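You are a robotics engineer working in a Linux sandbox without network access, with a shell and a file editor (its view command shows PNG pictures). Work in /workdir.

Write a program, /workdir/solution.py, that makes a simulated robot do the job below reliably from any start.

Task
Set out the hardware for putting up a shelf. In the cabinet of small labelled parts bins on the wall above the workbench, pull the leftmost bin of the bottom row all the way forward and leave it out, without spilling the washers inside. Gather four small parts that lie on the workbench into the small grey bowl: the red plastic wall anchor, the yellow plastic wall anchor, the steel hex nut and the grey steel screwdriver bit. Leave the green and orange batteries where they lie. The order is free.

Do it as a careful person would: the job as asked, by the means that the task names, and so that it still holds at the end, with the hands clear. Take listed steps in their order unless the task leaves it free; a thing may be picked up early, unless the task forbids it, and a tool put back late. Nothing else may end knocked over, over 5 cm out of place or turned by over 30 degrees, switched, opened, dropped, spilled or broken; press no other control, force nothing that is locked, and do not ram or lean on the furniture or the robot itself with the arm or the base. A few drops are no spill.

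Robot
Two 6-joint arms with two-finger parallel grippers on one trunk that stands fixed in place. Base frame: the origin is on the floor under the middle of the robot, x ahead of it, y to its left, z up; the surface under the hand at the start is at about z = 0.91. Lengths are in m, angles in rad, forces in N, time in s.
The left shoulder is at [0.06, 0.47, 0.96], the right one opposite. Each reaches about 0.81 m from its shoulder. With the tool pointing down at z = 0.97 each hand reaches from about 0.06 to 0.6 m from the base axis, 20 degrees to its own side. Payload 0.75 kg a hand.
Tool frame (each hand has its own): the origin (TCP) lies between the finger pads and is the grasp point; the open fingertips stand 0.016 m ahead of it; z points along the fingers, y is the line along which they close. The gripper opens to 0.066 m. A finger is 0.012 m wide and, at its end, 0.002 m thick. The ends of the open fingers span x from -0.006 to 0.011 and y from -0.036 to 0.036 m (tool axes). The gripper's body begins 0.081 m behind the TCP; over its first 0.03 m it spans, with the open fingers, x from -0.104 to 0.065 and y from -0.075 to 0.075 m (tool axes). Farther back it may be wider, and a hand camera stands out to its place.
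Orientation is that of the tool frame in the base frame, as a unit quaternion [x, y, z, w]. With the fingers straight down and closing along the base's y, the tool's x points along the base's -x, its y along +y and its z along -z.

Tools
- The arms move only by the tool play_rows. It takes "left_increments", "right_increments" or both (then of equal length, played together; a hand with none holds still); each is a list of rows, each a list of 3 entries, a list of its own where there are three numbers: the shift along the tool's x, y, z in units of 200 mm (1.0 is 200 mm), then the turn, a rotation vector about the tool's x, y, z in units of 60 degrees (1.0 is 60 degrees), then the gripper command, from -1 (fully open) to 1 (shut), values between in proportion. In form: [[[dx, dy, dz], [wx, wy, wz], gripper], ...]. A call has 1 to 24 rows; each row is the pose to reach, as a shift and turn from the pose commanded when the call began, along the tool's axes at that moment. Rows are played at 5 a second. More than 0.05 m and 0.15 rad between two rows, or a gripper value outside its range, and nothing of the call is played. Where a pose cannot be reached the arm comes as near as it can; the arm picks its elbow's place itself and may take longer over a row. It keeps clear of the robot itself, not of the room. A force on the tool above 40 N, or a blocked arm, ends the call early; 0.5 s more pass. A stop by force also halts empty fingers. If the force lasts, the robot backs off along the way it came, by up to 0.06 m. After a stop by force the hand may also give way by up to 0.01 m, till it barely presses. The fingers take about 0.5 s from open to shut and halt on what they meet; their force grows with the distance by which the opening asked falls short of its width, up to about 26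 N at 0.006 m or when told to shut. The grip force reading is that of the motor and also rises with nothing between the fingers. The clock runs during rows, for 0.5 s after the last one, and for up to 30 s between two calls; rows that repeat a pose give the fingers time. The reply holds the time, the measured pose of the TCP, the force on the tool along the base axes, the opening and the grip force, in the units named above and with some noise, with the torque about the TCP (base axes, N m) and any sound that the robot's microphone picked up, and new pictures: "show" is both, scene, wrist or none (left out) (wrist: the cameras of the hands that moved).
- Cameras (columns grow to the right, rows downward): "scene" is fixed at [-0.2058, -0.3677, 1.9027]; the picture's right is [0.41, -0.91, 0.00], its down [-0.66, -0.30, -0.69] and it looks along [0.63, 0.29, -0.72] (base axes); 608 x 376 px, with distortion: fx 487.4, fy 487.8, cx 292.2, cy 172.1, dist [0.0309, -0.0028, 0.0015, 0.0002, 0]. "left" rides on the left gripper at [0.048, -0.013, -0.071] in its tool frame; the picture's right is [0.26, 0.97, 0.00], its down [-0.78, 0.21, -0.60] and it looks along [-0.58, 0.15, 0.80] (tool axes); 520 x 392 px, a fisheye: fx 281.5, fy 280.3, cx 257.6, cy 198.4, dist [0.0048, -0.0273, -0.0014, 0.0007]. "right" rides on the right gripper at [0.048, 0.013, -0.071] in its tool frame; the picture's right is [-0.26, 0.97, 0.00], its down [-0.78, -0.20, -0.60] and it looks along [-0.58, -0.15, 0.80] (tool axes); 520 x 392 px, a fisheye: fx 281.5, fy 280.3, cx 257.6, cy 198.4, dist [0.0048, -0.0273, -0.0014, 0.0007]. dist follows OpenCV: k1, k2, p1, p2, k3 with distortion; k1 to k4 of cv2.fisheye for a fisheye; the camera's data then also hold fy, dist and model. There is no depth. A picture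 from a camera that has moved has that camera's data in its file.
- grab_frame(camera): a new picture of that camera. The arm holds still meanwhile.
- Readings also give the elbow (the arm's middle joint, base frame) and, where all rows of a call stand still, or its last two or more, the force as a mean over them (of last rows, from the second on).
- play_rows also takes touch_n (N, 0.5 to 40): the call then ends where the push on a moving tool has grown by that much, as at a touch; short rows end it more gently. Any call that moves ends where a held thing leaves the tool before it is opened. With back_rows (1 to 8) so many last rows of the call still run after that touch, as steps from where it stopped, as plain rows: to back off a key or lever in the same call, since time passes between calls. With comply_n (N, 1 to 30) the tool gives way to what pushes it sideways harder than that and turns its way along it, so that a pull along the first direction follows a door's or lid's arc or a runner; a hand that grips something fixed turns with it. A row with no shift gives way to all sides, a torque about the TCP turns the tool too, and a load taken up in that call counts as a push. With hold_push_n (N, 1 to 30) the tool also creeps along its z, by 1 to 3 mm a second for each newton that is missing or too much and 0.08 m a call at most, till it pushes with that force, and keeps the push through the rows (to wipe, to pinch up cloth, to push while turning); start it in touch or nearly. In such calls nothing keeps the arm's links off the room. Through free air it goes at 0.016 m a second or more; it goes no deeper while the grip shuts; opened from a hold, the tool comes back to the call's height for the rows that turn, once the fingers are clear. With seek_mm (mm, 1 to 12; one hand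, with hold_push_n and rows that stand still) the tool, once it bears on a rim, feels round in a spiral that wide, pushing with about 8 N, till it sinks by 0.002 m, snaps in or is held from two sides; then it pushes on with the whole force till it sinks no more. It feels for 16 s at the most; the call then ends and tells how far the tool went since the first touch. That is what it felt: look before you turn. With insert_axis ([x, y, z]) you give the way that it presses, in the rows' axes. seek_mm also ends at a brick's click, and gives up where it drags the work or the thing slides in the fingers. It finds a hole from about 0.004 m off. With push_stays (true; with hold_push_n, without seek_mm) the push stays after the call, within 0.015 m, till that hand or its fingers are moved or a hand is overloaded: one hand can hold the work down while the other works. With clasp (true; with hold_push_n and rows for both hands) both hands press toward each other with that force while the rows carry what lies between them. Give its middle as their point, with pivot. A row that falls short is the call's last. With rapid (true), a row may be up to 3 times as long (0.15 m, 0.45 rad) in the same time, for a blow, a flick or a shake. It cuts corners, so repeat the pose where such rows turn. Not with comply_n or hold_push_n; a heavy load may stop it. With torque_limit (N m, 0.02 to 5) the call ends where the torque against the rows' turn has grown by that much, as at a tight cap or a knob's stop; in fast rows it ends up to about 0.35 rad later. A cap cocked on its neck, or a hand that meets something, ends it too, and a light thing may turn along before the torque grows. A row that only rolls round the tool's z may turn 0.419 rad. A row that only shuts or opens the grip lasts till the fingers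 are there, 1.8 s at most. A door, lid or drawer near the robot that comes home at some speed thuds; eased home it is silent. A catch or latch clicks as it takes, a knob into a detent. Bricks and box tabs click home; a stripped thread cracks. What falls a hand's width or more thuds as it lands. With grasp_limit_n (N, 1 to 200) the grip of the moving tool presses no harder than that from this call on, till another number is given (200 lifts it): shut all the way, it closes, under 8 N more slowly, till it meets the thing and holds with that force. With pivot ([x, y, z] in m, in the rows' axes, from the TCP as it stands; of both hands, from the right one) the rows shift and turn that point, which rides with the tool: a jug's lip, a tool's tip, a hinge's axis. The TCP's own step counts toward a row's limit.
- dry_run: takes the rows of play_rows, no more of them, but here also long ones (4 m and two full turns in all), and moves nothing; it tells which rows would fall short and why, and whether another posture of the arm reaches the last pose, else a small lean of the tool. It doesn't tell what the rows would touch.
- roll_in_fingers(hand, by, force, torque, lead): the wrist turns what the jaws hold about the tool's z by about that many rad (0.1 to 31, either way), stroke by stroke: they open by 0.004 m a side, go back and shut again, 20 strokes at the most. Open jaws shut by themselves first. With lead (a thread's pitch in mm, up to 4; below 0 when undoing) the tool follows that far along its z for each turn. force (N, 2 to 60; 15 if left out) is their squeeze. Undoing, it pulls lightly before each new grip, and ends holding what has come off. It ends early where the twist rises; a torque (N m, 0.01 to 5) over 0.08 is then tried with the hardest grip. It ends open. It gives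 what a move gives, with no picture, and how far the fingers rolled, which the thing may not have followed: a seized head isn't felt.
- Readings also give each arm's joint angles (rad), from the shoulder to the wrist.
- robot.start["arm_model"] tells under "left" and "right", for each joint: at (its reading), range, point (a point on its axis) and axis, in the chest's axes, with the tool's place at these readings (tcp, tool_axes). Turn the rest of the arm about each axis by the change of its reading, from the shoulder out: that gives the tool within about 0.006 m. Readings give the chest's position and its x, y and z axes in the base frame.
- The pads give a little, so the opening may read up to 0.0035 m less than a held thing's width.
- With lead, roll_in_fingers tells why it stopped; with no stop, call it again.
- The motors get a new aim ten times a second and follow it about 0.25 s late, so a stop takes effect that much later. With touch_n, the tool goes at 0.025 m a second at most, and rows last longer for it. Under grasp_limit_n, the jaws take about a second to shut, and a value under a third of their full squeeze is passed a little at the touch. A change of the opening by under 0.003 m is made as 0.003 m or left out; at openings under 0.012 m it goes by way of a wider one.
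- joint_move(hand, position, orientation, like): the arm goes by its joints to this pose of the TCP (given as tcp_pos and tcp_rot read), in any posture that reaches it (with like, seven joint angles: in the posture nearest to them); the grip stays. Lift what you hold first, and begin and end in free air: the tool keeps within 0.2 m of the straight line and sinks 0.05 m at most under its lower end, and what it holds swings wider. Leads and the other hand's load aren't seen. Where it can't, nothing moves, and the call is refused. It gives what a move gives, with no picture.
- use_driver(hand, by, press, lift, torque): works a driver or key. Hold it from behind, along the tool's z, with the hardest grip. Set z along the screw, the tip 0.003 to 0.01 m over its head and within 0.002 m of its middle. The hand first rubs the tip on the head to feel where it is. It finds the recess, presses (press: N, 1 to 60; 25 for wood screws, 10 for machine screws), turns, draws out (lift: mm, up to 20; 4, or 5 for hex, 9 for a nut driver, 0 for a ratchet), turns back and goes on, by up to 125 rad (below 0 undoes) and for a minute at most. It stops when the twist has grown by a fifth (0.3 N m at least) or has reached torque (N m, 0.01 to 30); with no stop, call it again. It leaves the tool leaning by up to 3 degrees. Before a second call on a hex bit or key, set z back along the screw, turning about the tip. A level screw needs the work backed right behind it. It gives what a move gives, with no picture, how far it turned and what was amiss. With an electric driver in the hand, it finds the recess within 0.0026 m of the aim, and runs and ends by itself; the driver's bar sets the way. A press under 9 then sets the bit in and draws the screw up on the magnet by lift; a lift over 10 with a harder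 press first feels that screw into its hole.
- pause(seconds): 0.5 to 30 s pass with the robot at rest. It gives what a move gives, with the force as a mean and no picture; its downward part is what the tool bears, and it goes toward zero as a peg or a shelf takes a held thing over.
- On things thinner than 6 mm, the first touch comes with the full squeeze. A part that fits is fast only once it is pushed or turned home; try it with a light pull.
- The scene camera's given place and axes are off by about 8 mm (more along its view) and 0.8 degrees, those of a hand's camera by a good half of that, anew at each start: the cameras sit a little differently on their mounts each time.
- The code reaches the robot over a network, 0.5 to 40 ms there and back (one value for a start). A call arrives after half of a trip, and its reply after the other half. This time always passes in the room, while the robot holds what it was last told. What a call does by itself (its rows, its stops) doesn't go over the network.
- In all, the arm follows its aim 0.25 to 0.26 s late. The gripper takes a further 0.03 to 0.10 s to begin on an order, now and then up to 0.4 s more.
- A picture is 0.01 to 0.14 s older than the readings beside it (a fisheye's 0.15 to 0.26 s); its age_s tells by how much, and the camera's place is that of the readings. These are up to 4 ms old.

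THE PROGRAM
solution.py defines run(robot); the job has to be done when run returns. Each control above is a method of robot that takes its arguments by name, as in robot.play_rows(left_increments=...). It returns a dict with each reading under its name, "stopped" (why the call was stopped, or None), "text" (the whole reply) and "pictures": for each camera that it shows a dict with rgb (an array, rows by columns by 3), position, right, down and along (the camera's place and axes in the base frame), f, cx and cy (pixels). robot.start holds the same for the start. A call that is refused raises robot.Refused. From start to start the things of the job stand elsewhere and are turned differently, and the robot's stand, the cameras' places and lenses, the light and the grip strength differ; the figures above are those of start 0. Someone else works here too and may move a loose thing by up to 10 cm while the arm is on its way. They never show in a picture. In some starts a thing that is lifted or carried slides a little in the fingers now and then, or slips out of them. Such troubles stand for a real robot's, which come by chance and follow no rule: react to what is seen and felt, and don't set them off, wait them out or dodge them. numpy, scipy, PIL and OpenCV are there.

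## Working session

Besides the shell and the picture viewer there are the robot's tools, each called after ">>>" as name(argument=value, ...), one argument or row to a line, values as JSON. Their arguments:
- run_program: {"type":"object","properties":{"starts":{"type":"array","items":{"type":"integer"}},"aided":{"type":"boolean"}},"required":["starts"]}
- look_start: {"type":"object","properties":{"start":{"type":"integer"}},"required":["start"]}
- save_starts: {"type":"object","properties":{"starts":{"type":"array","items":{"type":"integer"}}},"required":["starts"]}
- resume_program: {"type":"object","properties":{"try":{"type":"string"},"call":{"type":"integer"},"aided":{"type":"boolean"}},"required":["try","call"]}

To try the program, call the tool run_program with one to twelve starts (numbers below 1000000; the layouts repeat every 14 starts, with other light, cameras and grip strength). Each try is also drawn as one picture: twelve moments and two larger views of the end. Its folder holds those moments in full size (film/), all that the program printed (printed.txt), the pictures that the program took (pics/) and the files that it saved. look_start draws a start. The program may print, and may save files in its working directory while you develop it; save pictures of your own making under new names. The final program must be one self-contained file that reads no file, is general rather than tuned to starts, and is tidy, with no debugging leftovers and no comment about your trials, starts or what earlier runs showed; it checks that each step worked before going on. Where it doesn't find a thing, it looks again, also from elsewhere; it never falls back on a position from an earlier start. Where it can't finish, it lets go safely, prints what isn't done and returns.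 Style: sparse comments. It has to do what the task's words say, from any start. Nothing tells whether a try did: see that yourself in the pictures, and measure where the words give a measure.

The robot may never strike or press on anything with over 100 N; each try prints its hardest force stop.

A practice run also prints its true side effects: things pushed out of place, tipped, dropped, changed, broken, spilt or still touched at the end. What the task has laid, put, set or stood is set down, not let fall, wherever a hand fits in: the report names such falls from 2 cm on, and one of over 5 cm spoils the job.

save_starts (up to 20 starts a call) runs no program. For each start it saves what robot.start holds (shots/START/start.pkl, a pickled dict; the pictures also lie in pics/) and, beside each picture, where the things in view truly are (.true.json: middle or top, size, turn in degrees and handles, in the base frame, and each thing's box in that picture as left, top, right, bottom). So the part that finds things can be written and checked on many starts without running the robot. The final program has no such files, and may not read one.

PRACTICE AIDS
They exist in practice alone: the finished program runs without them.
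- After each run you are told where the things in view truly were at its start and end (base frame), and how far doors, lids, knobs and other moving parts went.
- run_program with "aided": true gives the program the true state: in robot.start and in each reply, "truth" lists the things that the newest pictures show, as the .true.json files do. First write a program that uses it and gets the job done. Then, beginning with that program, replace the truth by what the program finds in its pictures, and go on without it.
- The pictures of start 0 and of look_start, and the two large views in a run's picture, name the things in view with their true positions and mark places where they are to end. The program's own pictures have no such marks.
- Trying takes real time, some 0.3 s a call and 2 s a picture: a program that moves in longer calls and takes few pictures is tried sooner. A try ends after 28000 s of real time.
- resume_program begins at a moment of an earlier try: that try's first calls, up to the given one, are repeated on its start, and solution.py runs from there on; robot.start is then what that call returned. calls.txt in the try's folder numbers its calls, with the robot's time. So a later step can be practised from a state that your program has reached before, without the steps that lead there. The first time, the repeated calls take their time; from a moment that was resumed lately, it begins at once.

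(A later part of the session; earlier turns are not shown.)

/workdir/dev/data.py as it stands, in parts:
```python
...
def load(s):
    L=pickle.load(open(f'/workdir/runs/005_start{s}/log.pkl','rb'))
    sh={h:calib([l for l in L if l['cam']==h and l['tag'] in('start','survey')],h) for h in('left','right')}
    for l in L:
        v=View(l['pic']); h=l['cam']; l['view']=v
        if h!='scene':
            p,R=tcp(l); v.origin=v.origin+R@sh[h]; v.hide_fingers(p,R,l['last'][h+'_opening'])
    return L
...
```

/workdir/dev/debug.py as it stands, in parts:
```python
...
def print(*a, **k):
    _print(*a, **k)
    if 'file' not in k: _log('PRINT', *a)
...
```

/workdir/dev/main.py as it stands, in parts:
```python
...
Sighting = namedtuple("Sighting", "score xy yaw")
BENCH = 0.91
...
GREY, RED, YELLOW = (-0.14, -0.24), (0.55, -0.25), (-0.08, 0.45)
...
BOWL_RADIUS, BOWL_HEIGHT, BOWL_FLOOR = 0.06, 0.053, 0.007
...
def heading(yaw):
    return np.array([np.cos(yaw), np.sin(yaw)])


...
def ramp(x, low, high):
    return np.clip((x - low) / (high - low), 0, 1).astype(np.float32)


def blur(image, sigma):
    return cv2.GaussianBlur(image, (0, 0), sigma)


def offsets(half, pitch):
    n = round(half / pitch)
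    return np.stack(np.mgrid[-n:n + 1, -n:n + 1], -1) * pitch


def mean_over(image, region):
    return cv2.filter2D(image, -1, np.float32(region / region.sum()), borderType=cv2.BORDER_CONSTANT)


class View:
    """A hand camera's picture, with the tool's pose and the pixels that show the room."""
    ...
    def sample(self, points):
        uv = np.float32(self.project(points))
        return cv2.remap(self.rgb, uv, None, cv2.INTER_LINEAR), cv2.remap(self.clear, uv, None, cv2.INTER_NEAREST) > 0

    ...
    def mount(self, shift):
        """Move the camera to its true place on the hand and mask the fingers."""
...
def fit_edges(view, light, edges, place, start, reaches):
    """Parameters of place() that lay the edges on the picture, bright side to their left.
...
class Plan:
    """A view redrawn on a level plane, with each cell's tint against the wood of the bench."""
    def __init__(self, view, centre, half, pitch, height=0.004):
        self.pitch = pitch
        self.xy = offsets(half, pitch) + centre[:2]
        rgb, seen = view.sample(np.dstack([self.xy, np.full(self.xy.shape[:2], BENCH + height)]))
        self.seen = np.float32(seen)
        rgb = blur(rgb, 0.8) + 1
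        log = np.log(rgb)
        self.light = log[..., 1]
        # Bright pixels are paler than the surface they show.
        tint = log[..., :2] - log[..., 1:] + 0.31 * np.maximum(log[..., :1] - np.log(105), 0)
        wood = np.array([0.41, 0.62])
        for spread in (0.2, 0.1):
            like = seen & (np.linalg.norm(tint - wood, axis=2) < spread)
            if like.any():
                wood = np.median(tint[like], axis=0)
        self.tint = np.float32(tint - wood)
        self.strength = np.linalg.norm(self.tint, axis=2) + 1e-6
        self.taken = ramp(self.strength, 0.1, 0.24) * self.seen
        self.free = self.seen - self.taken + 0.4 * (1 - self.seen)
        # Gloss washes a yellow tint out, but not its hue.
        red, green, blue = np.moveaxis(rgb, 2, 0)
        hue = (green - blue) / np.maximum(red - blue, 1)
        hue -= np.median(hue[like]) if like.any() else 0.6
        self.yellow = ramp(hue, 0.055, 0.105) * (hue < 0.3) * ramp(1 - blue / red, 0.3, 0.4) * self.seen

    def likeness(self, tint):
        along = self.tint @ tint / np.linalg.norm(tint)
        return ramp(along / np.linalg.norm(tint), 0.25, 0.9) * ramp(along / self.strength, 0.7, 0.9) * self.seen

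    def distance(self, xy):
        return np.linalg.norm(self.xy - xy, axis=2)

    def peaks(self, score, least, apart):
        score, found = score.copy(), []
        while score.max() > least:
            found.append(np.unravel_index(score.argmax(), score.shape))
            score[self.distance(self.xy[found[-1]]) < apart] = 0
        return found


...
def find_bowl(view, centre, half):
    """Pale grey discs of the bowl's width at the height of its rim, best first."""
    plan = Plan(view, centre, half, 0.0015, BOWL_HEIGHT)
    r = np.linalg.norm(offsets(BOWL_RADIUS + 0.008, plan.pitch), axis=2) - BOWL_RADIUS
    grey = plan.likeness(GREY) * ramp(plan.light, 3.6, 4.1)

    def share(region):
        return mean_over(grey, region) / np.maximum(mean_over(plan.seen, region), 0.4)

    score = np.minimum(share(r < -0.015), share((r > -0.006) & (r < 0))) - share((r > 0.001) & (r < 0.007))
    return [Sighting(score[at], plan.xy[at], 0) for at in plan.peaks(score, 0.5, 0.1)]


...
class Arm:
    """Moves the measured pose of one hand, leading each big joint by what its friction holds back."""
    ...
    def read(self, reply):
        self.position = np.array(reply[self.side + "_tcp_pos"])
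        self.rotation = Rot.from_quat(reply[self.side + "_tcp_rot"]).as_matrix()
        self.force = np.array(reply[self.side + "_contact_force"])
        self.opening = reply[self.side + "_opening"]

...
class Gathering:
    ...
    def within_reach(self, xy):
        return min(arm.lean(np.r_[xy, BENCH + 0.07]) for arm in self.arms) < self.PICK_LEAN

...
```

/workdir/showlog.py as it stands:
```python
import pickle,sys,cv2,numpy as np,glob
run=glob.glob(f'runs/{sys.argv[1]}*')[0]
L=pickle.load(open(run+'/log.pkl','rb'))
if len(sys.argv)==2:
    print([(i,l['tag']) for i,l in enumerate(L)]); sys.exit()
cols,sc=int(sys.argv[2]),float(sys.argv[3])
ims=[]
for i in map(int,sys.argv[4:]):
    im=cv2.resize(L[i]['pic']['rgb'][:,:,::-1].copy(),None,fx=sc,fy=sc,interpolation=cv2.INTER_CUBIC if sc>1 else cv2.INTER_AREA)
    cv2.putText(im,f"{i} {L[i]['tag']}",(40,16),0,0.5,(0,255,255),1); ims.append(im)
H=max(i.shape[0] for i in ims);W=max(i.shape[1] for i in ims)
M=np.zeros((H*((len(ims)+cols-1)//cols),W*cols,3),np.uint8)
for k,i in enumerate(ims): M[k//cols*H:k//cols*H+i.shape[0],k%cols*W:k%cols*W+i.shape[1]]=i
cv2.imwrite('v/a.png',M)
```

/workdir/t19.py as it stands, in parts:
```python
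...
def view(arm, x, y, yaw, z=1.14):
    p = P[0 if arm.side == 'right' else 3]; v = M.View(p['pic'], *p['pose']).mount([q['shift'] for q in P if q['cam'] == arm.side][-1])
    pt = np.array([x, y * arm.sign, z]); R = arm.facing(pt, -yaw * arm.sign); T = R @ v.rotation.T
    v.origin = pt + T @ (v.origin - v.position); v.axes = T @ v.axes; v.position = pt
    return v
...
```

View /workdir/runs/012_start113/film.png

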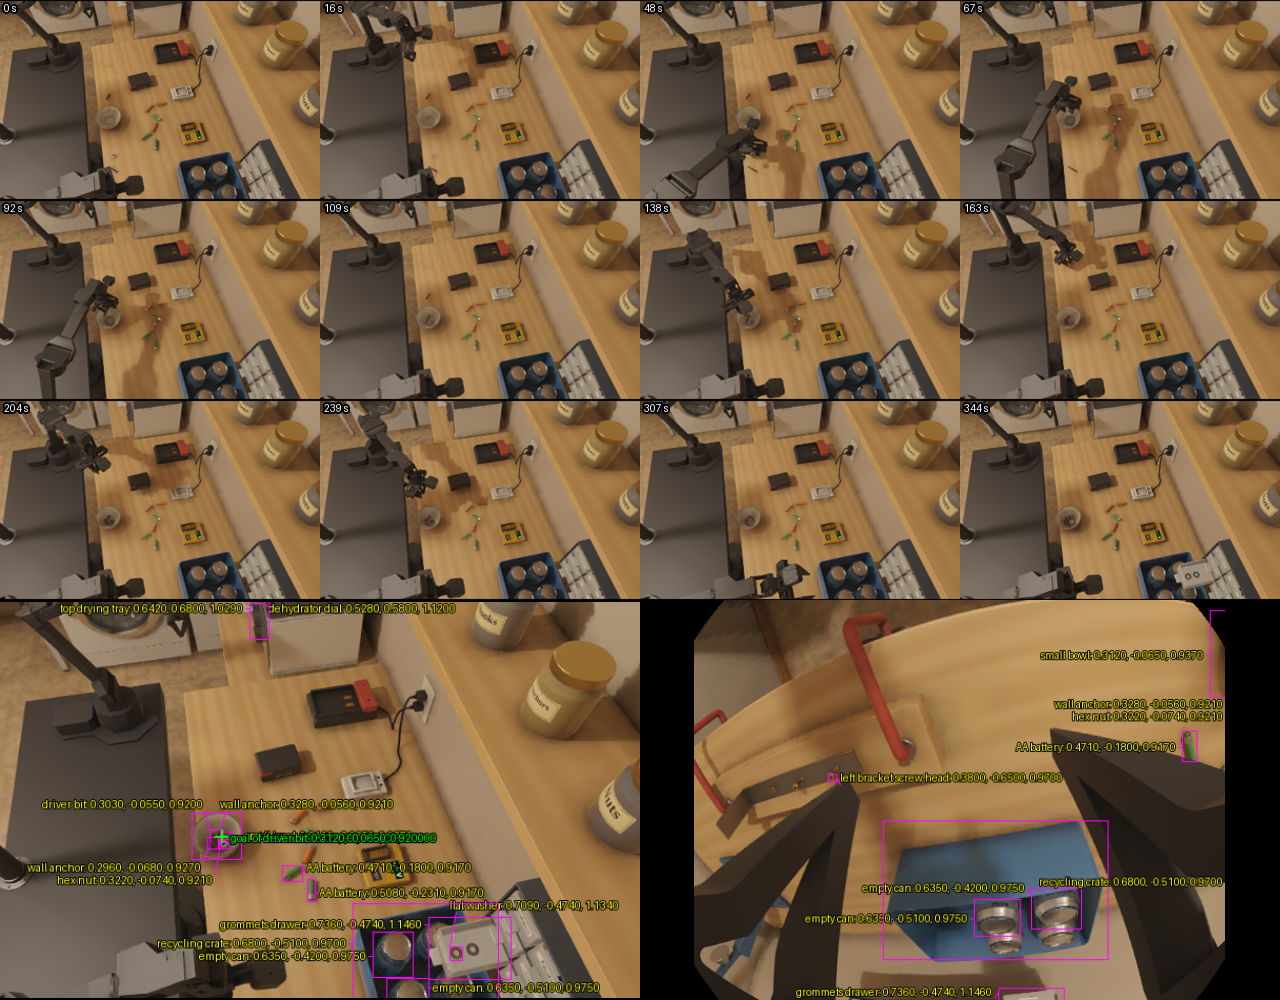

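```bash
cd /workdir && python3 showlog.py 012_start113 3 0.8 12 24 30 31 33 34 >/dev/null; tail -32 runs/012_start122/log.txt | cut -c1-330; ls runs/012_start122; tail -5 runs/012_start122/calls.txt | cut -c1-400
```

```text
173 r take_tab<try_from t222 [ 704.2 -480.2 1156.7] e [ 0.2 -1.6  2.4] L [-1 -1  1] lean 79 d506 F [-18   3  -7] 0.066 
174 PIC 42 take_tab<try_from 
    fit_edges [ 0.7659 -0.4526  1.1369  0.023  -0.0242 -0.0277] hit 23.9 of 23.9
175 r take_tab<try_from t225 [ 722.5 -487.6 1154.2] e [-0.4  0.  -0.4] L [-1 -1  1] lean 79 d521 F [-20   5  -6] 0.0499 
176 r take_tab<try_from t226 [ 733.4 -488.1 1155. ] e [ 0.5 -0.5  0.4] L [-1 -1  1] lean 79 d532 F [-22   4  -7] 0.0499 
177 r take_tab<try_from t227 [ 737.8 -488.  1152.1] e [-1.1 -0.4 -2.5] L [ 1 -1  1] lean 79 d534 F [-21   3  -5] 0.0499 
178 r take_tab<try_from t228 [ 744.4 -488.  1156.3] e [ 1.5 -0.4  1.7] L [ 1 -1  1] lean 79 d541 F [-23   1  -6] 0.0499 
179 r grip<take_tab t229 [ 744.8 -486.7 1156. ] e [1.9 0.9 1.4] L [ 1 -1  1] lean 79 d542 F [-21   1   0] 0.0273 
180 r draw<try_from t230 [ 743.  -487.  1156.6] e [-0.3 -0.3  0.6] L [ 1  1 -1] lean 79 d540 F [27 -3  5] 0.0273 
181 r draw<try_from t231 [ 741.  -486.9 1156.7] e [-0.5  0.1  0.1] L [ 1  1 -1] lean 79 d539 F [27 -1  6] 0.0273 
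182 r draw<try_from t232 [ 729.4 -487.5 1156.6] e [ 0.4 -0.6 -0.1] L [ 1  1 -1] lean 79 d528 F [24 -3  5] 0.0273 
183 r draw<try_from t233 [ 717.7 -487.7 1156.7] e [ 0.3 -0.2  0.1] L [ 1  1 -1] lean 79 d518 F [24 -3  4] 0.0273 
184 r draw<try_from t234 [ 706.1 -488.  1156.7] e [ 0.4 -0.3  0. ] L [ 1  1 -1] lean 79 d507 F [22 -4  3] 0.0273 
185 r draw<try_from t236 [ 693.1 -488.9 1156.7] e [-1.  -0.9  0. ] L [ 1  1 -1] lean 79 d495 F [21 -4  3] 0.0273 
186 r draw<try_from t237 [ 680.  -489.9 1156.7] e [-1.1 -1.   0. ] L [ 1  1 -1] lean 79 d484 F [19 -5  2] 0.0273 
187 r draw<try_from t239 [ 669.4 -491.2 1155.5] e [ 1.4 -1.3 -1.2] L [ 1  1 -1] lean 79 d474 F [19 -3  3] 0.0276 
188 r draw<try_from t239 [ 667.8 -491.6 1155.5] e [-0.1 -0.4  0. ] L [ 1  1 -1] lean 79 d473 F [20 -4  2] 0.0276 
189 r draw<try_from t240 [ 666.1 -491.6 1155.4] e [-0.2  0.  -0.1] L [ 1  1 -1] lean 79 d471 F [18 -3  2] 0.0276 
190 r draw<try_from t241 [ 664.8 -491.7 1155.2] e [ 0.2 -0.1 -0.2] L [ 1  1 -1] lean 79 d470 F [19 -4  3] 0.0276 
191 r draw<try_from t242 [ 663.1 -491.6 1155. ] e [-0.2  0.1 -0.2] L [ 1  1 -1] lean 79 d469 F [19 -5  4] 0.0276 
192 r draw<try_from t242 [ 661.3 -491.9 1155. ] e [-0.3 -0.3  0. ] L [ 1  1 -1] lean 79 d467 F [18 -6  3] 0.0276 
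193 r draw<try_from t243 [ 659.7 -491.8 1154.6] e [-0.1  0.1 -0.4] L [ 1  1 -1] lean 79 d466 F [18 -4  3] 0.0276 
194 r draw<try_from t244 [ 658.2 -492.1 1154.6] e [ 0.  -0.3  0. ] L [ 1  1 -1] lean 79 d465 F [19 -5  3] 0.0276 
195 r draw<try_from t244 [ 656.5 -492.  1154.6] e [-0.2  0.1  0. ] L [ 1  1 -1] lean 79 d463 F [19 -5  3] 0.0276 
196 r draw<try_from t245 [ 655.1 -492.2 1154.6] e [ 0.1 -0.2  0. ] L [ 1  1 -1] lean 79 d462 F [19 -4  4] 0.0276 
197 r draw<try_from t246 [ 653.5 -492.3 1154.4] e [-0.1 -0.1 -0.2] L [ 1  1 -1] lean 79 d461 F [26 -4  5] 0.0276 
198 r draw<try_from t246 [ 653.3 -492.4 1154.3] e [ 1.3 -0.1 -0.1] L [ 1  1 -1] lean 79 d461 F [29 -5  5] 0.0276 
199 r grip<let_go t248 [ 650.9 -487.9 1159.6] e [-1.1  4.4  5.2] L [ 1  1 -1] lean 80 d460 F [17 -3  0] 0.0505 
200 r let_go<try_from t249 [ 620.4 -488.  1165.3] e [-0.5 -0.1  2.7] L [-1  1 -1] lean 80 d437 F [17  2  1] 0.0505 
201 r let_go<try_from t251 [ 616.8 -488.9 1165.2] e [116.8  -0.9 -24.8] L [-1  1  1] lean 79 d434 F [17  1  1] 0.066  SHORT right hand out of reach, approached as far as the arm can: row 1 (row 1: the arm can't take that pose from this posture; short by 0.014 m and 0.035 ra
202 r park<run t252 [ 612.5 -487.9 1159.7] e [312.  -18.2   2. ] L [ 1  1 -1] lean 79 d430 F [17  0  1] 0.066  SHORT right hand out of reach, approached as far as the arm can: row 3 (row 3: the arm can't take that pose from this posture; short by 0.024 m and 0.105 ra
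PRINT Done: the four parts are in the bowl and the bin is out.
calls.txt
film
film.png
log.pkl
log.txt
pics
printed.txt
solution.py
198 246.5 s play_rows
199 247.8 s play_rows
200 249.3 s play_rows
201 250.6 s play_rows
202 251.8 s play_rows
```

View /workdir/v/a.png

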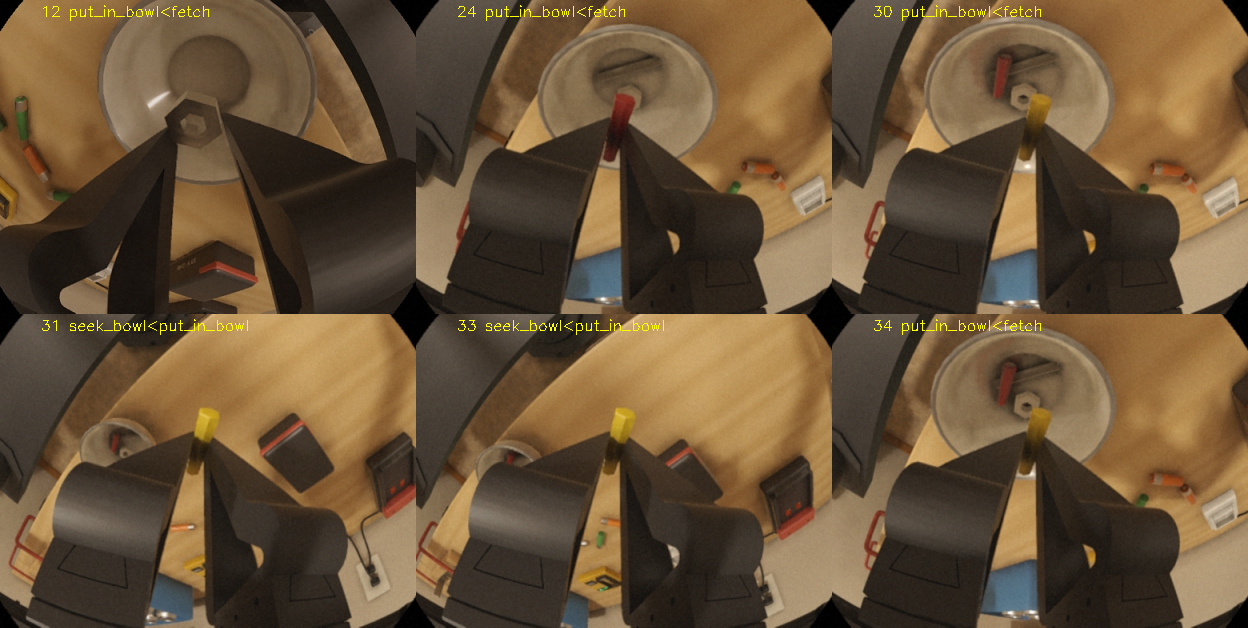

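```bash
cd /workdir && cat t22.py; cat showlog.py; ls runs/012_start122/pics | head -3; cat runs/012_start122/printed.txt
```

```text
from t21 import *
import types, collections
d = pickle.load(open('shots/3/start.pkl', 'rb'))
G = M.Gathering([M.Arm(types.SimpleNamespace(start=d), s) for s in ('right', 'left')])
best = collections.defaultdict(list); false = collections.defaultdict(list)
for s, i, first, T, v in views(sys.argv[1:]):
    plan = M.Plan(v, v.position + [0.12, 0, 0], 0.26, 0.00125)
    for n in M.PARTS:
        for f in G.on_bench(plan, n, 0.45):
            if T[n] is not None and np.linalg.norm(f.xy - T[n]) < 0.04:
                if first: best[s, n].append(round(float(f.score), 2))
            else: false[n].append((round(float(f.score), 2), s, i, f.xy.round(2).tolist()))
for s in sorted({k[0] for k in best}): print(s, [sorted(best[s, n])[::-1][:4] for n in M.PARTS])
for n in M.PARTS: print('false', n, sorted(false[n])[::-1][:5])
import pickle,sys,cv2,numpy as np,glob
run=glob.glob(f'runs/{sys.argv[1]}*')[0]
L=pickle.load(open(run+'/log.pkl','rb'))
if len(sys.argv)==2:
    print([(i,l['tag']) for i,l in enumerate(L)]); sys.exit()
cols,sc=int(sys.argv[2]),float(sys.argv[3])
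ims=[]
for i in map(int,sys.argv[4:]):
    im=cv2.resize(L[i]['pic']['rgb'][:,:,::-1].copy(),None,fx=sc,fy=sc,interpolation=cv2.INTER_CUBIC if sc>1 else cv2.INTER_AREA)
    cv2.putText(im,f"{i} {L[i]['tag']}",(40,16),0,0.5,(0,255,255),1); ims.append(im)
H=max(i.shape[0] for i in ims);W=max(i.shape[1] for i in ims)
M=np.zeros((H*((len(ims)+cols-1)//cols),W*cols,3),np.uint8)
for k,i in enumerate(ims): M[k//cols*H:k//cols*H+i.shape[0],k%cols*W:k%cols*W+i.shape[1]]=i
cv2.imwrite('v/a.png',M)
000_left.json
000_left.png
000_right.json
Done: the four parts are in the bowl and the bin is out.
```

```bash
cd /workdir && cat t21.py; cat > t23.py <<'E'
from t21 import *
import glob, json
def bowl_true(s):
    import glob
    for f in glob.glob(f'shots/{s%14}/**/*.true.json', recursive=True):
        for t in json.load(open(f)) if isinstance(json.load(open(f)), list) else json.load(open(f)).get('things', []):
            if 'bowl' in str(t.get('name', '')): return np.array(t['middle'][:2])
print(bowl_true(113))
E
python3 t23.py 2>&1 | tail -3
```

```text
import pickle, sys, glob, json, numpy as np, cv2
sys.path.insert(0, 'dev')
import main as M
np.set_printoptions(precision=2, suppress=True, linewidth=200)
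RED = {0:(.274,.031),2:(.274,.105),5:(.278,.089),6:(.402,.01),9:(.279,.046),13:(.372,-.007),3:(.465,.106)}
def truth(s):
    L = [t for f in glob.glob(f'shots/{s % 14}/pics/*.true.json') for t in (lambda j: j if isinstance(j, list) else j['things'])(json.load(open(f)))]
    c = lambda t: t.get('centre') or t.get('top')
    A = sorted({tuple(c(t)[:2]) for t in L if t['name'] == 'wall anchor'}, key=lambda p: p[1])
    T = {n: next((c(t)[:2] for t in L if t['name'] == k), None) for n, k in (('hex nut', 'hex nut'), ('screwdriver bit', 'driver bit'))}
    T['red anchor'], T['yellow anchor'] = (A[0], A[-1]) if len(A) == 2 else (None, None)
    return T
def views(pat):
    for d in sorted(sum([glob.glob(f'runs/{p}*/log.pkl') for p in pat], [])):
        P = pickle.load(open(d, 'rb')); s = int(d.split('start')[1].split('/')[0]); T = truth(s); first = True
        for i, p in enumerate(P):
            if 'survey' not in p['tag']: first = False
            if 'survey' in p['tag']:
                yield s, i, first, T, M.View(p['pic'], *p['pose']).mount([q['shift'] for q in P if q['cam'] == p['cam']][-1])
if __name__ == '__main__':
    for s, i, first, T, v in views(['008', '010', '011']):
        if not first or T['yellow anchor'] is None: continue
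        plan = M.Plan(v, np.array(T['yellow anchor']), 0.05, 0.001)
        if plan.seen[25:-25, 25:-25].min() == 0: continue
        r, g, b = np.moveaxis(M.blur(v.sample(np.dstack([plan.xy, np.full(plan.seen.shape, 0.914)]))[0], 0.8), 2, 0)
        hue = (g - b) / np.maximum(r - b, 1); sat = (r - b) / (r + 1); wood = plan.free > 0.99
        h = hue - np.median(hue[wood]); top = np.argsort(-(h * plan.seen * (sat > 0.25)).ravel())[:220]
        f = M.find_parts(plan, 'yellow anchor', 0.2)
        print(s, i, 'score %.2f' % (f[0].score if f else 0), 'wood hue %.2f sd %.3f sat %.2f R %.0f' % (np.median(hue[wood]), 1.5 * np.median(np.abs(h[wood])), np.median(sat[wood]), np.median(r[wood])), 'part', np.percentile(h.ravel()[top], [5, 50, 95]), 'sat', np.percentile(sat.ravel()[top], [2, 50]))
    if 'bowl' in str(t.get('name', '')): return np.array(t['middle'][:2])
                                                         ~^^^^^^^^^^
KeyError: 'middle'
```

```bash
cd /workdir && cat > t23.py <<'E'
from t21 import *
import types, collections
def bowl_true(s):
    for f in glob.glob(f'shots/{s%14}/pics/*.true.json'):
        j = json.load(open(f))
        for t in j if isinstance(j, list) else j['things']:
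            if 'bowl' in t['name']: return np.array((t.get('centre') or t.get('top'))[:2])
def allviews(pat):
    for d in sorted(sum([glob.glob(f'runs/{p}*/log.pkl') for p in pat], [])):
        P = pickle.load(open(d, 'rb')); s = int(d.split('start')[1].split('/')[0]); T = bowl_true(s)
        for i, p in enumerate(P):
            if any(k in p['tag'] for k in ('survey', 'bowl', 'hover')):
                yield s, i, p['tag'].split('<')[0], T, M.View(p['pic'], *p['pose']).mount([q['shift'] for q in P if q['cam'] == p['cam']][-1])
if __name__ == '__main__':
    d = pickle.load(open('shots/3/start.pkl', 'rb'))
    G = M.Gathering([M.Arm(types.SimpleNamespace(start=d), s) for s in ('right', 'left')])
    T_ = collections.defaultdict(list); F = []; E = collections.defaultdict(list)
    for s, i, tag, T, v in allviews(sys.argv[1:]):
        r = M.find_bowl(v, v.position + [0.1, 0, 0], 0.27) if tag == 'look_from' else M.find_bowl(v, T, 0.18)
        t = [b for b in r if np.linalg.norm(b.xy - T) < 0.03]
        T_[s, tag].append(round(float(t[0].score), 2) if t else 0)
        if t: E[tag].append(np.linalg.norm(t[0].xy - T))
        F += [(round(float(b.score), 2), s, i, tag, b.xy.round(2).tolist()) for b in r if np.linalg.norm(b.xy - T) >= 0.03 and G.within_reach(b.xy)]
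    for s in sorted({k[0] for k in T_}):
        print(s, 'survey', sorted(T_[s, 'look_from'][:8])[::-1][:3], 'last', sorted(T_[s, 'look_from'][-8:])[::-1][:3], 'put', min(T_[s, 'put_in_bowl']), np.median(T_[s, 'put_in_bowl']).round(2), 'hover', T_[s, 'hover'])
    print(sorted(F)[::-1][:8]); print({k: np.percentile(np.array(v) * 1000, [50, 95, 100]) for k, v in E.items()})
E
sed -i 's/for at in plan.peaks(score, 0.5, 0.1)\]/for at in plan.peaks(score, 0.3, 0.1)]/' dev/main.py; time python3 t23.py 011 012
```

```text
98 survey [0.86, 0.74, 0.6] last [0.65, 0.6, 0.55] put 0.62 0.78 hover [0, 0.85, 0.67, 0.61]
100 survey [0.95, 0.88, 0.82] last [0.82, 0.78, 0.73] put 0.82 0.88 hover [0, 0, 0.6, 0]
103 survey [0.81, 0.8, 0.58] last [0.69, 0.61, 0.6] put 0.57 0.79 hover [0, 0, 0, 0, 0.66, 0]
104 survey [0.92, 0.9, 0.8] last [0.86, 0.85, 0.72] put 0.85 0.9 hover [0, 0.75, 0, 0, 0.91]
107 survey [0.86, 0.81, 0.72] last [0.66, 0.62, 0.54] put 0.74 0.87 hover [0, 0.36, 0.64, 0.53]
111 survey [0.92, 0.91, 0.88] last [0.9, 0.88, 0.8] put 0.84 0.87 hover [0, 0.86, 0.4, 0, 0.45]
113 survey [0.91, 0.72, 0.71] last [0.6, 0.59, 0.52] put 0.51 0.55 hover [0, 0, 0.59, 0, 0.83]
115 survey [0.79, 0.62, 0.58] last [0.71, 0.54, 0.41] put 0.69 0.82 hover [0, 0.42, 0.54, 0]
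116 survey [0.91, 0.84, 0.82] last [0.76, 0.69, 0.64] put 0.55 0.71 hover [0, 0, 0, 0]
119 survey [0.94, 0.91, 0.86] last [0.81, 0.78, 0.74] put 0.56 0.75 hover [0.59, 0.84, 0, 0]
120 survey [0.89, 0.62, 0.55] last [0.71, 0.56, 0.56] put 0.61 0.81 hover [0, 0.78, 0.72, 0]
122 survey [0.87, 0.77, 0.64] last [0.82, 0.6, 0.53] put 0.68 0.83 hover [0, 0, 0.56, 0]
123 survey [0.77, 0.69, 0.6] last [0.65, 0.61, 0.58] put 0.58 0.68 hover [0, 0.58, 0, 0]
124 survey [0.93, 0.87, 0.83] last [0.74, 0.7, 0.67] put 0.67 0.8 hover [0, 0, 0.77, 0]
[(0.75, 122, 6, 'look_from', [0.34, 0.03]), (0.7, 122, 38, 'look_from', [0.34, 0.03]), (0.68, 122, 12, 'put_in_bowl', [0.49, 0.13]), (0.64, 124, 12, 'put_in_bowl', [0.49, 0.07]), (0.6, 119, 20, 'hover', [0.22, 0.04]), (0.6, 103, 2, 'look_from', [0.36, -0.06]), (0.57, 119, 6, 'look_from', [0.35, -0.06]), (0.56, 124, 13, 'put_in_bowl', [0.49, 0.08])]
{'look_from': array([ 9.71, 27.71, 29.54]), 'put_in_bowl': array([ 3.35, 11.42, 13.83]), 'hover': array([ 8.87, 24.76, 27.66])}
real	0m41.046s
user	0m40.651s
sys	0m0.928s
```

```bash
cd /workdir && cat > t24.py <<'E'
from t23 import *
import pickle
S = []
for s, i, tag, T, v in allviews(['011', '012']):
    S.append((s, i, tag, T, v))
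pickle.dump(S, open('v/bowlviews.pkl', 'wb'))
rows = []
for s in sorted({x[0] for x in S}):
    put = [x for x in S if x[0] == s and x[2] == 'put_in_bowl']
    sur = [x for x in S if x[0] == s and x[2] == 'look_from'][:8]
    ims = []
    for x in (sur[3], sur[7], put[0], put[-1]):
        xy = M.offsets(0.085, 0.0011) + x[3]
        rgb, seen = x[4].sample(np.dstack([xy, np.full(xy.shape[:2], M.BENCH + M.BOWL_HEIGHT)]))
        ims.append(np.uint8(np.clip(rgb * (0.5 + 0.5 * seen[..., None]) * 1.2, 0, 255))[::-1, ::-1, ::-1])
    rows.append(np.hstack(ims))
cv2.imwrite('v/a.png', np.hstack([np.vstack(rows[:7]), np.vstack(rows[7:])]))
E
python3 t24.py
```

```text
(no output)
```

View /workdir/v/a.png

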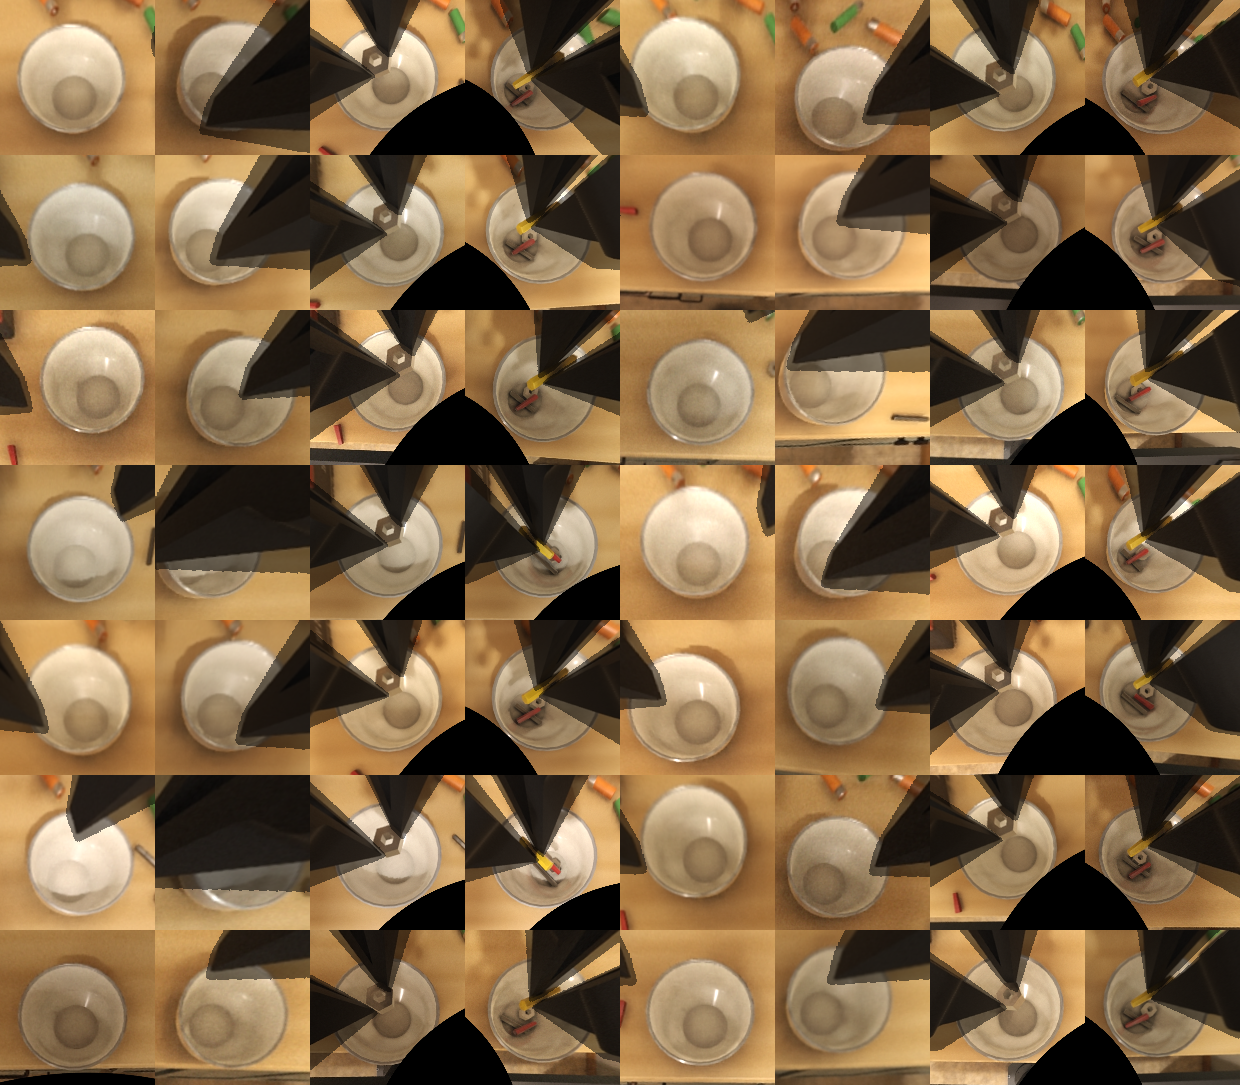

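```bash
cd /workdir && cat > t25.py <<'E'
from t23 import *
from main import *
S = pickle.load(open('v/bowlviews.pkl', 'rb'))
d = pickle.load(open('shots/3/start.pkl', 'rb'))
G = M.Gathering([M.Arm(types.SimpleNamespace(start=d), s) for s in ('right', 'left')])
def fb(view, centre, half, R=0.0585, w=0.003, lo=0.005, hi=0.02, floor=0.4, mode=0):
    plan = Plan(view, centre, half, 0.0015, BOWL_HEIGHT)
    cells = offsets(BOWL_RADIUS + 0.008, plan.pitch) @ [1, 1j]
    r = np.abs(cells) - R
    seen = cv2.erode(plan.seen, np.ones((5, 5)))
    grey = plan.likeness(GREY) * ramp(plan.light, 3.4, 3.9)
    gx, gy = np.gradient(blur(plan.tint @ np.float32(GREY) / np.float32(np.linalg.norm(GREY)), 1.0))
    slope = gx + 1j * gy
    edge = seen * slope / np.maximum(np.abs(slope), hi)
    rim = np.abs(r) < w
    inward = -cells / (np.abs(cells) + 1e-9) * rim / rim.sum()
    f = lambda im, k: cv2.filter2D(np.float32(im), -1, np.float32(k), borderType=cv2.BORDER_CONSTANT)
    rnd = (f(edge.real, inward.real) + f(edge.imag, inward.imag)) / np.maximum(mean_over(seen, rim), floor)
    wall = (r > -0.02) & (r < -0.003)
    inside = mean_over(grey, wall) / np.maximum(mean_over(plan.seen, wall), floor)
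    score = rnd * np.minimum(inside / 0.7, 1)
    return [Sighting(score[at], plan.xy[at], 0) for at in plan.peaks(score, 0.2, 0.1)]
def ev(fn, full=False):
    T_ = collections.defaultdict(list); F = []; E = collections.defaultdict(list)
    for s, i, tag, T, v in S:
        r = fn(v, v.position + [0.1, 0, 0], 0.27) if tag == 'look_from' else fn(v, T, 0.18)
        t = [b for b in r if np.linalg.norm(b.xy - T) < 0.04]
        T_[s, tag].append(round(float(t[0].score), 2) if t else 0)
        if t and t[0].score > 0.5: E[tag].append(np.linalg.norm(t[0].xy - T))
        F += [(round(float(b.score), 2), s, i, tag[:4], b.xy.round(2).tolist()) for b in r if np.linalg.norm(b.xy - T) >= 0.04 and G.within_reach(b.xy)]
    ss = sorted({k[0] for k in T_})
    print('survey', [max(T_[s, 'look_from'][:8]) for s in ss]); print('last', [max(T_[s, 'look_from'][-8:]) for s in ss]); print('put', [min(T_[s, 'put_in_bowl']) for s in ss])
    print(sorted(F)[::-1][:4]); print({k: np.percentile(np.array(v) * 1000, [50, 95, 100]) for k, v in E.items()})
if __name__ == '__main__':
    import functools
    for kw in eval(sys.argv[1]):
        print('--', kw); ev(functools.partial(fb, **kw))
E
time python3 t25.py "[{}, dict(hi=0.012), dict(hi=0.012, floor=0.3, w=0.002)]"
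```

```text
-- {}
survey [0.95, 0.99, 0.92, 0.93, 0.99, 0.98, 0.88, 0.99, 0.99, 0.97, 0.95, 0.97, 0.97, 0.99]
last [0.96, 0.99, 0.92, 0.96, 1.0, 0.99, 0.88, 0.98, 0.99, 0.97, 0.97, 0.98, 0.99, 0.98]
put [0.74, 0.85, 0.81, 0.8, 0.87, 0.89, 0.48, 0.75, 0.63, 0.67, 0.75, 0.45, 0.9, 0.58]
[(0.92, 122, 5, 'look', [0.31, 0.04]), (0.9, 116, 37, 'look', [0.63, 0.31]), (0.88, 100, 56, 'look', [0.49, 0.14]), (0.87, 116, 5, 'look', [0.63, 0.31])]
{'look_from': array([ 9.59, 26.05, 34.28]), 'put_in_bowl': array([ 4.74, 12.09, 16.22]), 'hover': array([ 7.5 , 25.71, 27.9 ]), 'seek_bowl': array([13.5 , 13.58, 13.58])}
-- {'hi': 0.012}
survey [0.97, 1.0, 0.93, 0.94, 1.0, 0.99, 0.89, 0.99, 0.99, 0.99, 0.96, 0.99, 0.98, 0.99]
last [0.98, 1.0, 0.94, 0.97, 1.0, 1.0, 0.88, 0.99, 0.99, 0.99, 0.99, 0.99, 0.99, 0.98]
put [0.75, 0.85, 0.87, 0.8, 0.88, 0.89, 0.48, 0.76, 0.63, 0.66, 0.74, 0.47, 0.93, 0.57]
[(0.96, 122, 5, 'look', [0.31, 0.04]), (0.92, 116, 37, 'look', [0.62, 0.31]), (0.92, 100, 56, 'look', [0.49, 0.14]), (0.9, 116, 5, 'look', [0.63, 0.31])]
{'look_from': array([ 9.53, 27.08, 31.45]), 'put_in_bowl': array([ 4.74, 13.58, 16.22]), 'hover': array([ 8.12, 25.83, 27.9 ]), 'seek_bowl': array([13.58, 14.29, 15.  ])}
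-- {'hi': 0.012, 'floor': 0.3, 'w': 0.002}
survey [0.99, 1.0, 1.0, 1.0, 1.0, 1.0, 0.96, 1.0, 1.0, 1.0, 0.99, 0.99, 1.0, 1.0]
last [0.99, 1.0, 0.98, 1.0, 1.0, 1.0, 0.95, 1.0, 0.99, 1.0, 0.99, 0.99, 1.0, 1.0]
put [0.89, 0.98, 0.98, 0.96, 0.94, 1.0, 0.64, 0.83, 0.73, 0.77, 0.96, 0.52, 0.96, 0.76]
[(0.96, 122, 5, 'look', [0.31, 0.04]), (0.96, 119, 38, 'look', [0.34, -0.06]), (0.96, 119, 6, 'look', [0.34, -0.06]), (0.95, 104, 14, 'hove', [0.48, -0.0])]
{'look_from': array([ 9.41, 26.91, 32.78]), 'put_in_bowl': array([ 4.24, 13.58, 16.22]), 'hover': array([ 8.75, 27.04, 27.04]), 'seek_bowl': array([12.09, 15.47, 16.57])}
real	2m7.727s
user	1m51.636s
sys	0m17.549s
```

```bash
cd /workdir && cat > t26.py <<'E'
from t25 import *
bad = []
for s, i, tag, T, v in S:
    if tag == 'put_in_bowl' and s in (113, 116, 119, 122, 124):
        r = [b for b in fb(v, T, 0.18) if np.linalg.norm(b.xy - T) < 0.04]
        bad.append((r[0].score if r else 0, s, i, T))
bad.sort(key=lambda b: b[0]); seen_s = set(); L = []
for b in bad:
    if b[1] not in seen_s: seen_s.add(b[1]); L.append(b[1:])
L += [(122, 5, (.31, .04)), (116, 37, (.63, .31)), (100, 56, (.49, .14)), (122, 12, (.49, .13)), (119, 6, (.34, -.06))]
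cols = []
for s, i, c in L:
    v = next(x[4] for x in S if x[:2] == (s, i)); c = np.array(c)
    plan = Plan(v, c, 0.18, 0.0015, BOWL_HEIGHT)
    rgb, seen = v.sample(np.dstack([plan.xy, np.full(plan.seen.shape, BENCH + BOWL_HEIGHT)]))
    g = plan.likeness(GREY) * ramp(plan.light, 3.4, 3.9)
    im = np.uint8(np.hstack([(rgb * (0.5 + 0.5 * seen[..., None]))[60:-60, 60:-60], np.dstack([g * 255, g * 255, g * 255 + 80 * (1 - plan.seen)])[60:-60, 60:-60]])[:, :, ::-1])
    im = cv2.resize(im, None, fx=1.6, fy=1.6); cv2.putText(im, f'{s} {i}', (5, 15), 0, 0.5, (0, 255, 255)); cols.append(im)
cv2.imwrite('v/a.png', np.hstack([np.vstack(cols[:5]), np.vstack(cols[5:])]))
E
python3 t26.py
```

```text
(no output)
```

View /workdir/v/a.png

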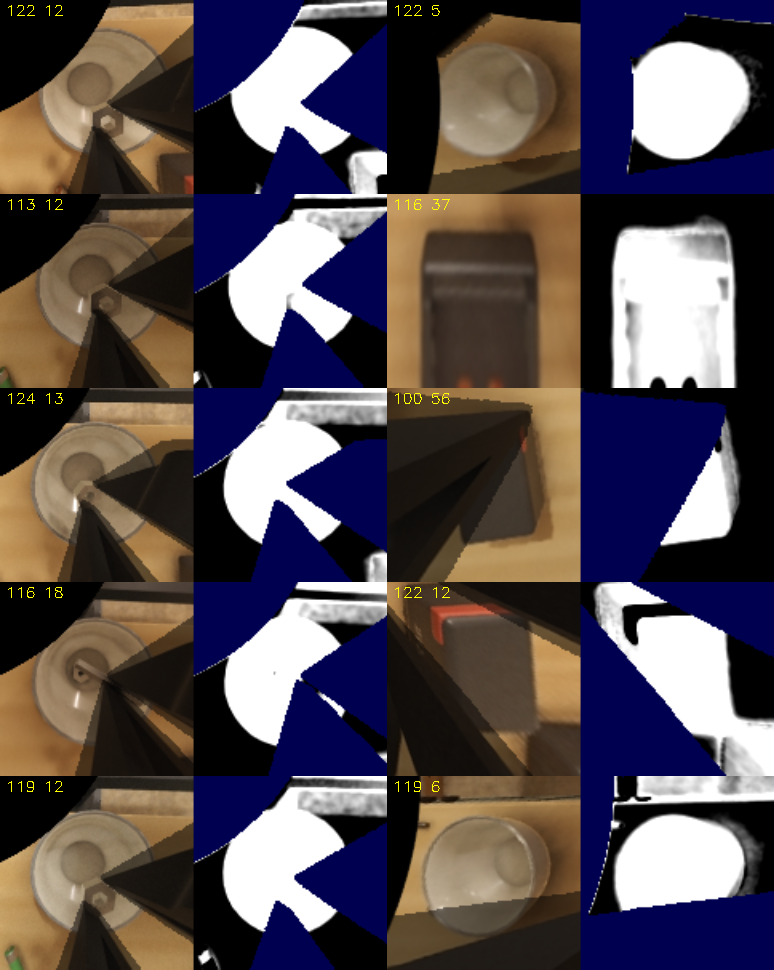

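```bash
cd /workdir && python3 - <<'E'
s=open('dev/main.py').read()
s=s.replace('''        self.light = log[..., 1]
''','')
s=s.replace('''        self.tint = np.float32(tint - wood)
''','''        self.tint = np.float32(tint - wood)
        self.light = log[..., 2] - (np.median(log[like, 2]) if like.any() else 4.0)
''')
open('dev/main.py','w').write(s)
E
cat > t27.py <<'E'
from t25 import *
def fb(view, centre, half, lo=-0.2, hi=0.1, floor=0.4, radii=(0.056, 0.06, 0.064), out=1.0):
    plan = Plan(view, centre, half, 0.0015, BOWL_HEIGHT)
    r = np.linalg.norm(offsets(BOWL_RADIUS + 0.012, plan.pitch), axis=2)
    grey = plan.likeness(GREY) * ramp(plan.light, lo, hi)
    def share(inner, outer):
        ring = (r > inner) & (r < outer)
        return mean_over(grey, ring) / np.maximum(mean_over(plan.seen, ring), floor)
    score = np.max([share(radius - 0.006, radius) - out * share(radius + 0.001, radius + 0.007) for radius in radii], 0)
    score *= np.minimum(share(0.025, 0.05) / 0.8, 1)
    return [Sighting(score[at], plan.xy[at], 0) for at in plan.peaks(score, 0.3, 0.1)]
if __name__ == '__main__':
    import functools
    if len(sys.argv) == 1:
        for s, i, tag, T, v in S:
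            if tag == 'put_in_bowl' and i in (12, 30, 31):
                p = Plan(v, T, 0.18, 0.0015, BOWL_HEIGHT); d = p.distance(T); g = p.likeness(GREY) > 0.5
                b = g & (p.distance((0.495, 0.13)) < 0.04)
                print(s, i, np.percentile(p.light[g & (d > 0.03) & (d < 0.052)], [2, 20, 50]), np.percentile(p.light[b], [50, 90]) if b.any() else '')
    else:
      for kw in eval(sys.argv[1]):
        print('--', kw); ev(functools.partial(fb, **kw))
E
sed -i 's/< 0.04\]/< 0.055]/; s/>= 0.04 and/>= 0.055 and/' t25.py; python3 t27.py; python3 t27.py "[{}]"
```

```text
100 12 [-0.21  0.15  0.26] [-0.43 -0.4 ]
104 12 [-0.1   0.21  0.45] 
107 12 [-0.25  0.12  0.29] [-0.42 -0.39]
107 30 [-0.55  0.09  0.27] [-0.69 -0.6 ]
107 31 [-0.6   0.07  0.26] [-0.73 -0.71]
111 12 [-0.11  0.19  0.45] 
98 12 [-0.43  0.07  0.2 ] [-0.52 -0.48]
98 30 [-0.74  0.04  0.24] 
98 31 [-0.74 -0.03  0.19] 
113 12 [-0.27  0.06  0.22] [-0.37 -0.35]
113 30 [-0.6  -0.01  0.24] 
115 12 [-0.26  0.1   0.35] [-0.98 -0.62]
115 30 [-0.82 -0.24  0.17] [-0.48 -0.15]
115 31 [-0.83 -0.22  0.17] [-0.26 -0.21]
116 12 [-0.24  0.11  0.23] [-0.3  -0.27]
116 30 [-0.33  0.16  0.36] 
116 31 [-0.36  0.17  0.36] 
119 12 [-0.25  0.12  0.22] 
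119 30 [-0.47  0.1   0.41] 
119 31 [-0.5   0.11  0.39] 
120 12 [-0.43  0.13  0.22] [-0.49 -0.48]
120 30 [-0.65  0.01  0.34] 
120 31 [-0.78 -0.1   0.25] 
122 12 [-0.3   0.13  0.26] [-0.38 -0.35]
122 30 [-0.62 -0.14  0.03] [-0.47 -0.07]
122 31 [-0.67 -0.2   0.02] [-0.5  -0.22]
123 12 [-0.41  0.11  0.23] [-0.42 -0.39]
123 30 [-0.65 -0.18  0.19] [-0.57 -0.42]
123 31 [-0.64 -0.19  0.19] [-0.57 -0.35]
124 12 [-0.17  0.15  0.27] [-0.37 -0.34]
124 30 [-0.4   0.18  0.38] 
124 31 [-0.46  0.15  0.38] 
-- {}
survey [0.93, 0.8, 0.77, 0.91, 0.9, 0.93, 0.82, 0.86, 0.62, 0.81, 0.92, 0.91, 0.89, 0.74]
last [0.78, 0.6, 0.52, 0.9, 0.68, 0.92, 0.54, 0.66, 0.39, 0.57, 0.79, 0.79, 0.69, 0.54]
put [0.7, 0.77, 0.79, 0.77, 0.82, 0.76, 0.62, 0.69, 0.67, 0.64, 0.77, 0.73, 0.85, 0.73]
[(0.5, 115, 37, 'look', [0.6, 0.53]), (0.5, 113, 45, 'seek', [0.25, -0.21]), (0.48, 115, 5, 'look', [0.6, 0.53]), (0.43, 123, 37, 'look', [0.62, 0.51])]
{'look_from': array([ 9.26, 25.01, 53.14]), 'put_in_bowl': array([ 4.24, 13.58, 16.22]), 'hover': array([ 7.65, 23.39, 27.37])}
```

```bash
cd /workdir && cat > t28.py <<'E'
from t25 import *
def fb(view, centre, half, lo=-0.7, hi=-0.4, floor=0.4, gain=2, reaches=(10, 5, 3), least=0.3):
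    plan = Plan(view, centre, half, 0.002, BOWL_HEIGHT)
    r = np.linalg.norm(offsets(BOWL_RADIUS + 0.01, plan.pitch), axis=2) - BOWL_RADIUS
    grey = plan.likeness(GREY) * ramp(plan.light, lo, hi)
    def share(ring):
        return mean_over(grey, ring) / np.maximum(mean_over(plan.seen, ring), floor)
    score = share((r > -0.02) & (r < 0)) - share((r > 0.001) & (r < 0.009))
    rim = BOWL_RADIUS * np.array([[np.r_[heading(a + k * np.pi / 18), 0] for k in (0, 1)] for a in np.arange(36) * np.pi / 18])
    greyness = blur(gain * np.log((view.rgb[..., 2] + 2) / (view.rgb[..., 0] + 2)), 1.0)
    out = []
    for at in plan.peaks(score, 0.3, 0.1)[:3]:
        x, hit, clear = fit_edges(view, greyness, rim[:, ::SGN], lambda x, p: p + x, np.r_[plan.xy[at], BENCH + BOWL_HEIGHT], reaches)
        ok = abs(x[2] - BENCH - BOWL_HEIGHT) < 0.02
        out.append(Sighting(ok * hit.mean() / max(clear.mean(), least), x[:2], x[2]))
    return sorted(out, key=lambda b: -b.score)
SGN = int(sys.argv[2])
if __name__ == '__main__':
    import functools
    for kw in eval(sys.argv[1]):
        print('--', kw); ev(functools.partial(fb, **kw))
E
(python3 t28.py "[{}]" 1 > v/o1.txt 2>&1 &) ; python3 t28.py "[{}]" -1; sleep 3; cat v/o1.txt
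```

```text
-- {}
survey [0.16, 0.25, 0.24, 0.34, 0.27, 0.23, 0.18, 0.16, 0.16, 0.14, 0.35, 0.2, 0.25, 0.09]
last [0.46, 0.49, 0.21, 0.38, 0.27, 0.53, 0.37, 0.33, 0.24, 0.16, 0.16, 0.3, 0.42, 0.14]
put [0.0, 0, 0.0, 0.02, 0.0, 0.18, 0.0, 0.0, 0.0, 0.0, 0.0, 0.0, 0.0, 0.0]
[(0.7, 98, 25, 'put_', [0.51, -0.2]), (0.62, 98, 30, 'put_', [0.51, -0.17]), (0.53, 115, 25, 'put_', [0.51, -0.11]), (0.4, 123, 25, 'put_', [0.5, -0.13])]
{'look_from': array([24.38, 24.38, 24.38])}
```

```bash
cd /workdir && sleep 20; cat v/o1.txt
```

```text
-- {}
survey [1.0, 1.0, 0.99, 1.0, 1.0, 1.0, 1.0, 1.0, 1.0, 1.0, 1.0, 0.94, 1.0, 1.0]
last [1.0, 1.0, 0.96, 1.0, 1.0, 1.0, 0.92, 1.0, 0.98, 1.0, 1.0, 0.9, 0.97, 1.0]
put [0.8, 0.86, 0.55, 0.95, 0.94, 0.94, 0.69, 0.45, 0.49, 0.4, 0.58, 0.64, 0.51, 0.89]
[(0.66, 122, 18, 'put_', [0.5, 0.14]), (0.63, 122, 30, 'put_', [0.52, 0.11]), (0.59, 122, 31, 'put_', [0.52, 0.11]), (0.53, 107, 13, 'put_', [0.51, 0.16])]
{'look_from': array([ 8.18, 18.94, 45.93]), 'put_in_bowl': array([ 3.81, 11.25, 15.12]), 'hover': array([ 6.06, 14.99, 19.17]), 'seek_bowl': array([11.55, 12.57, 12.68])}
```

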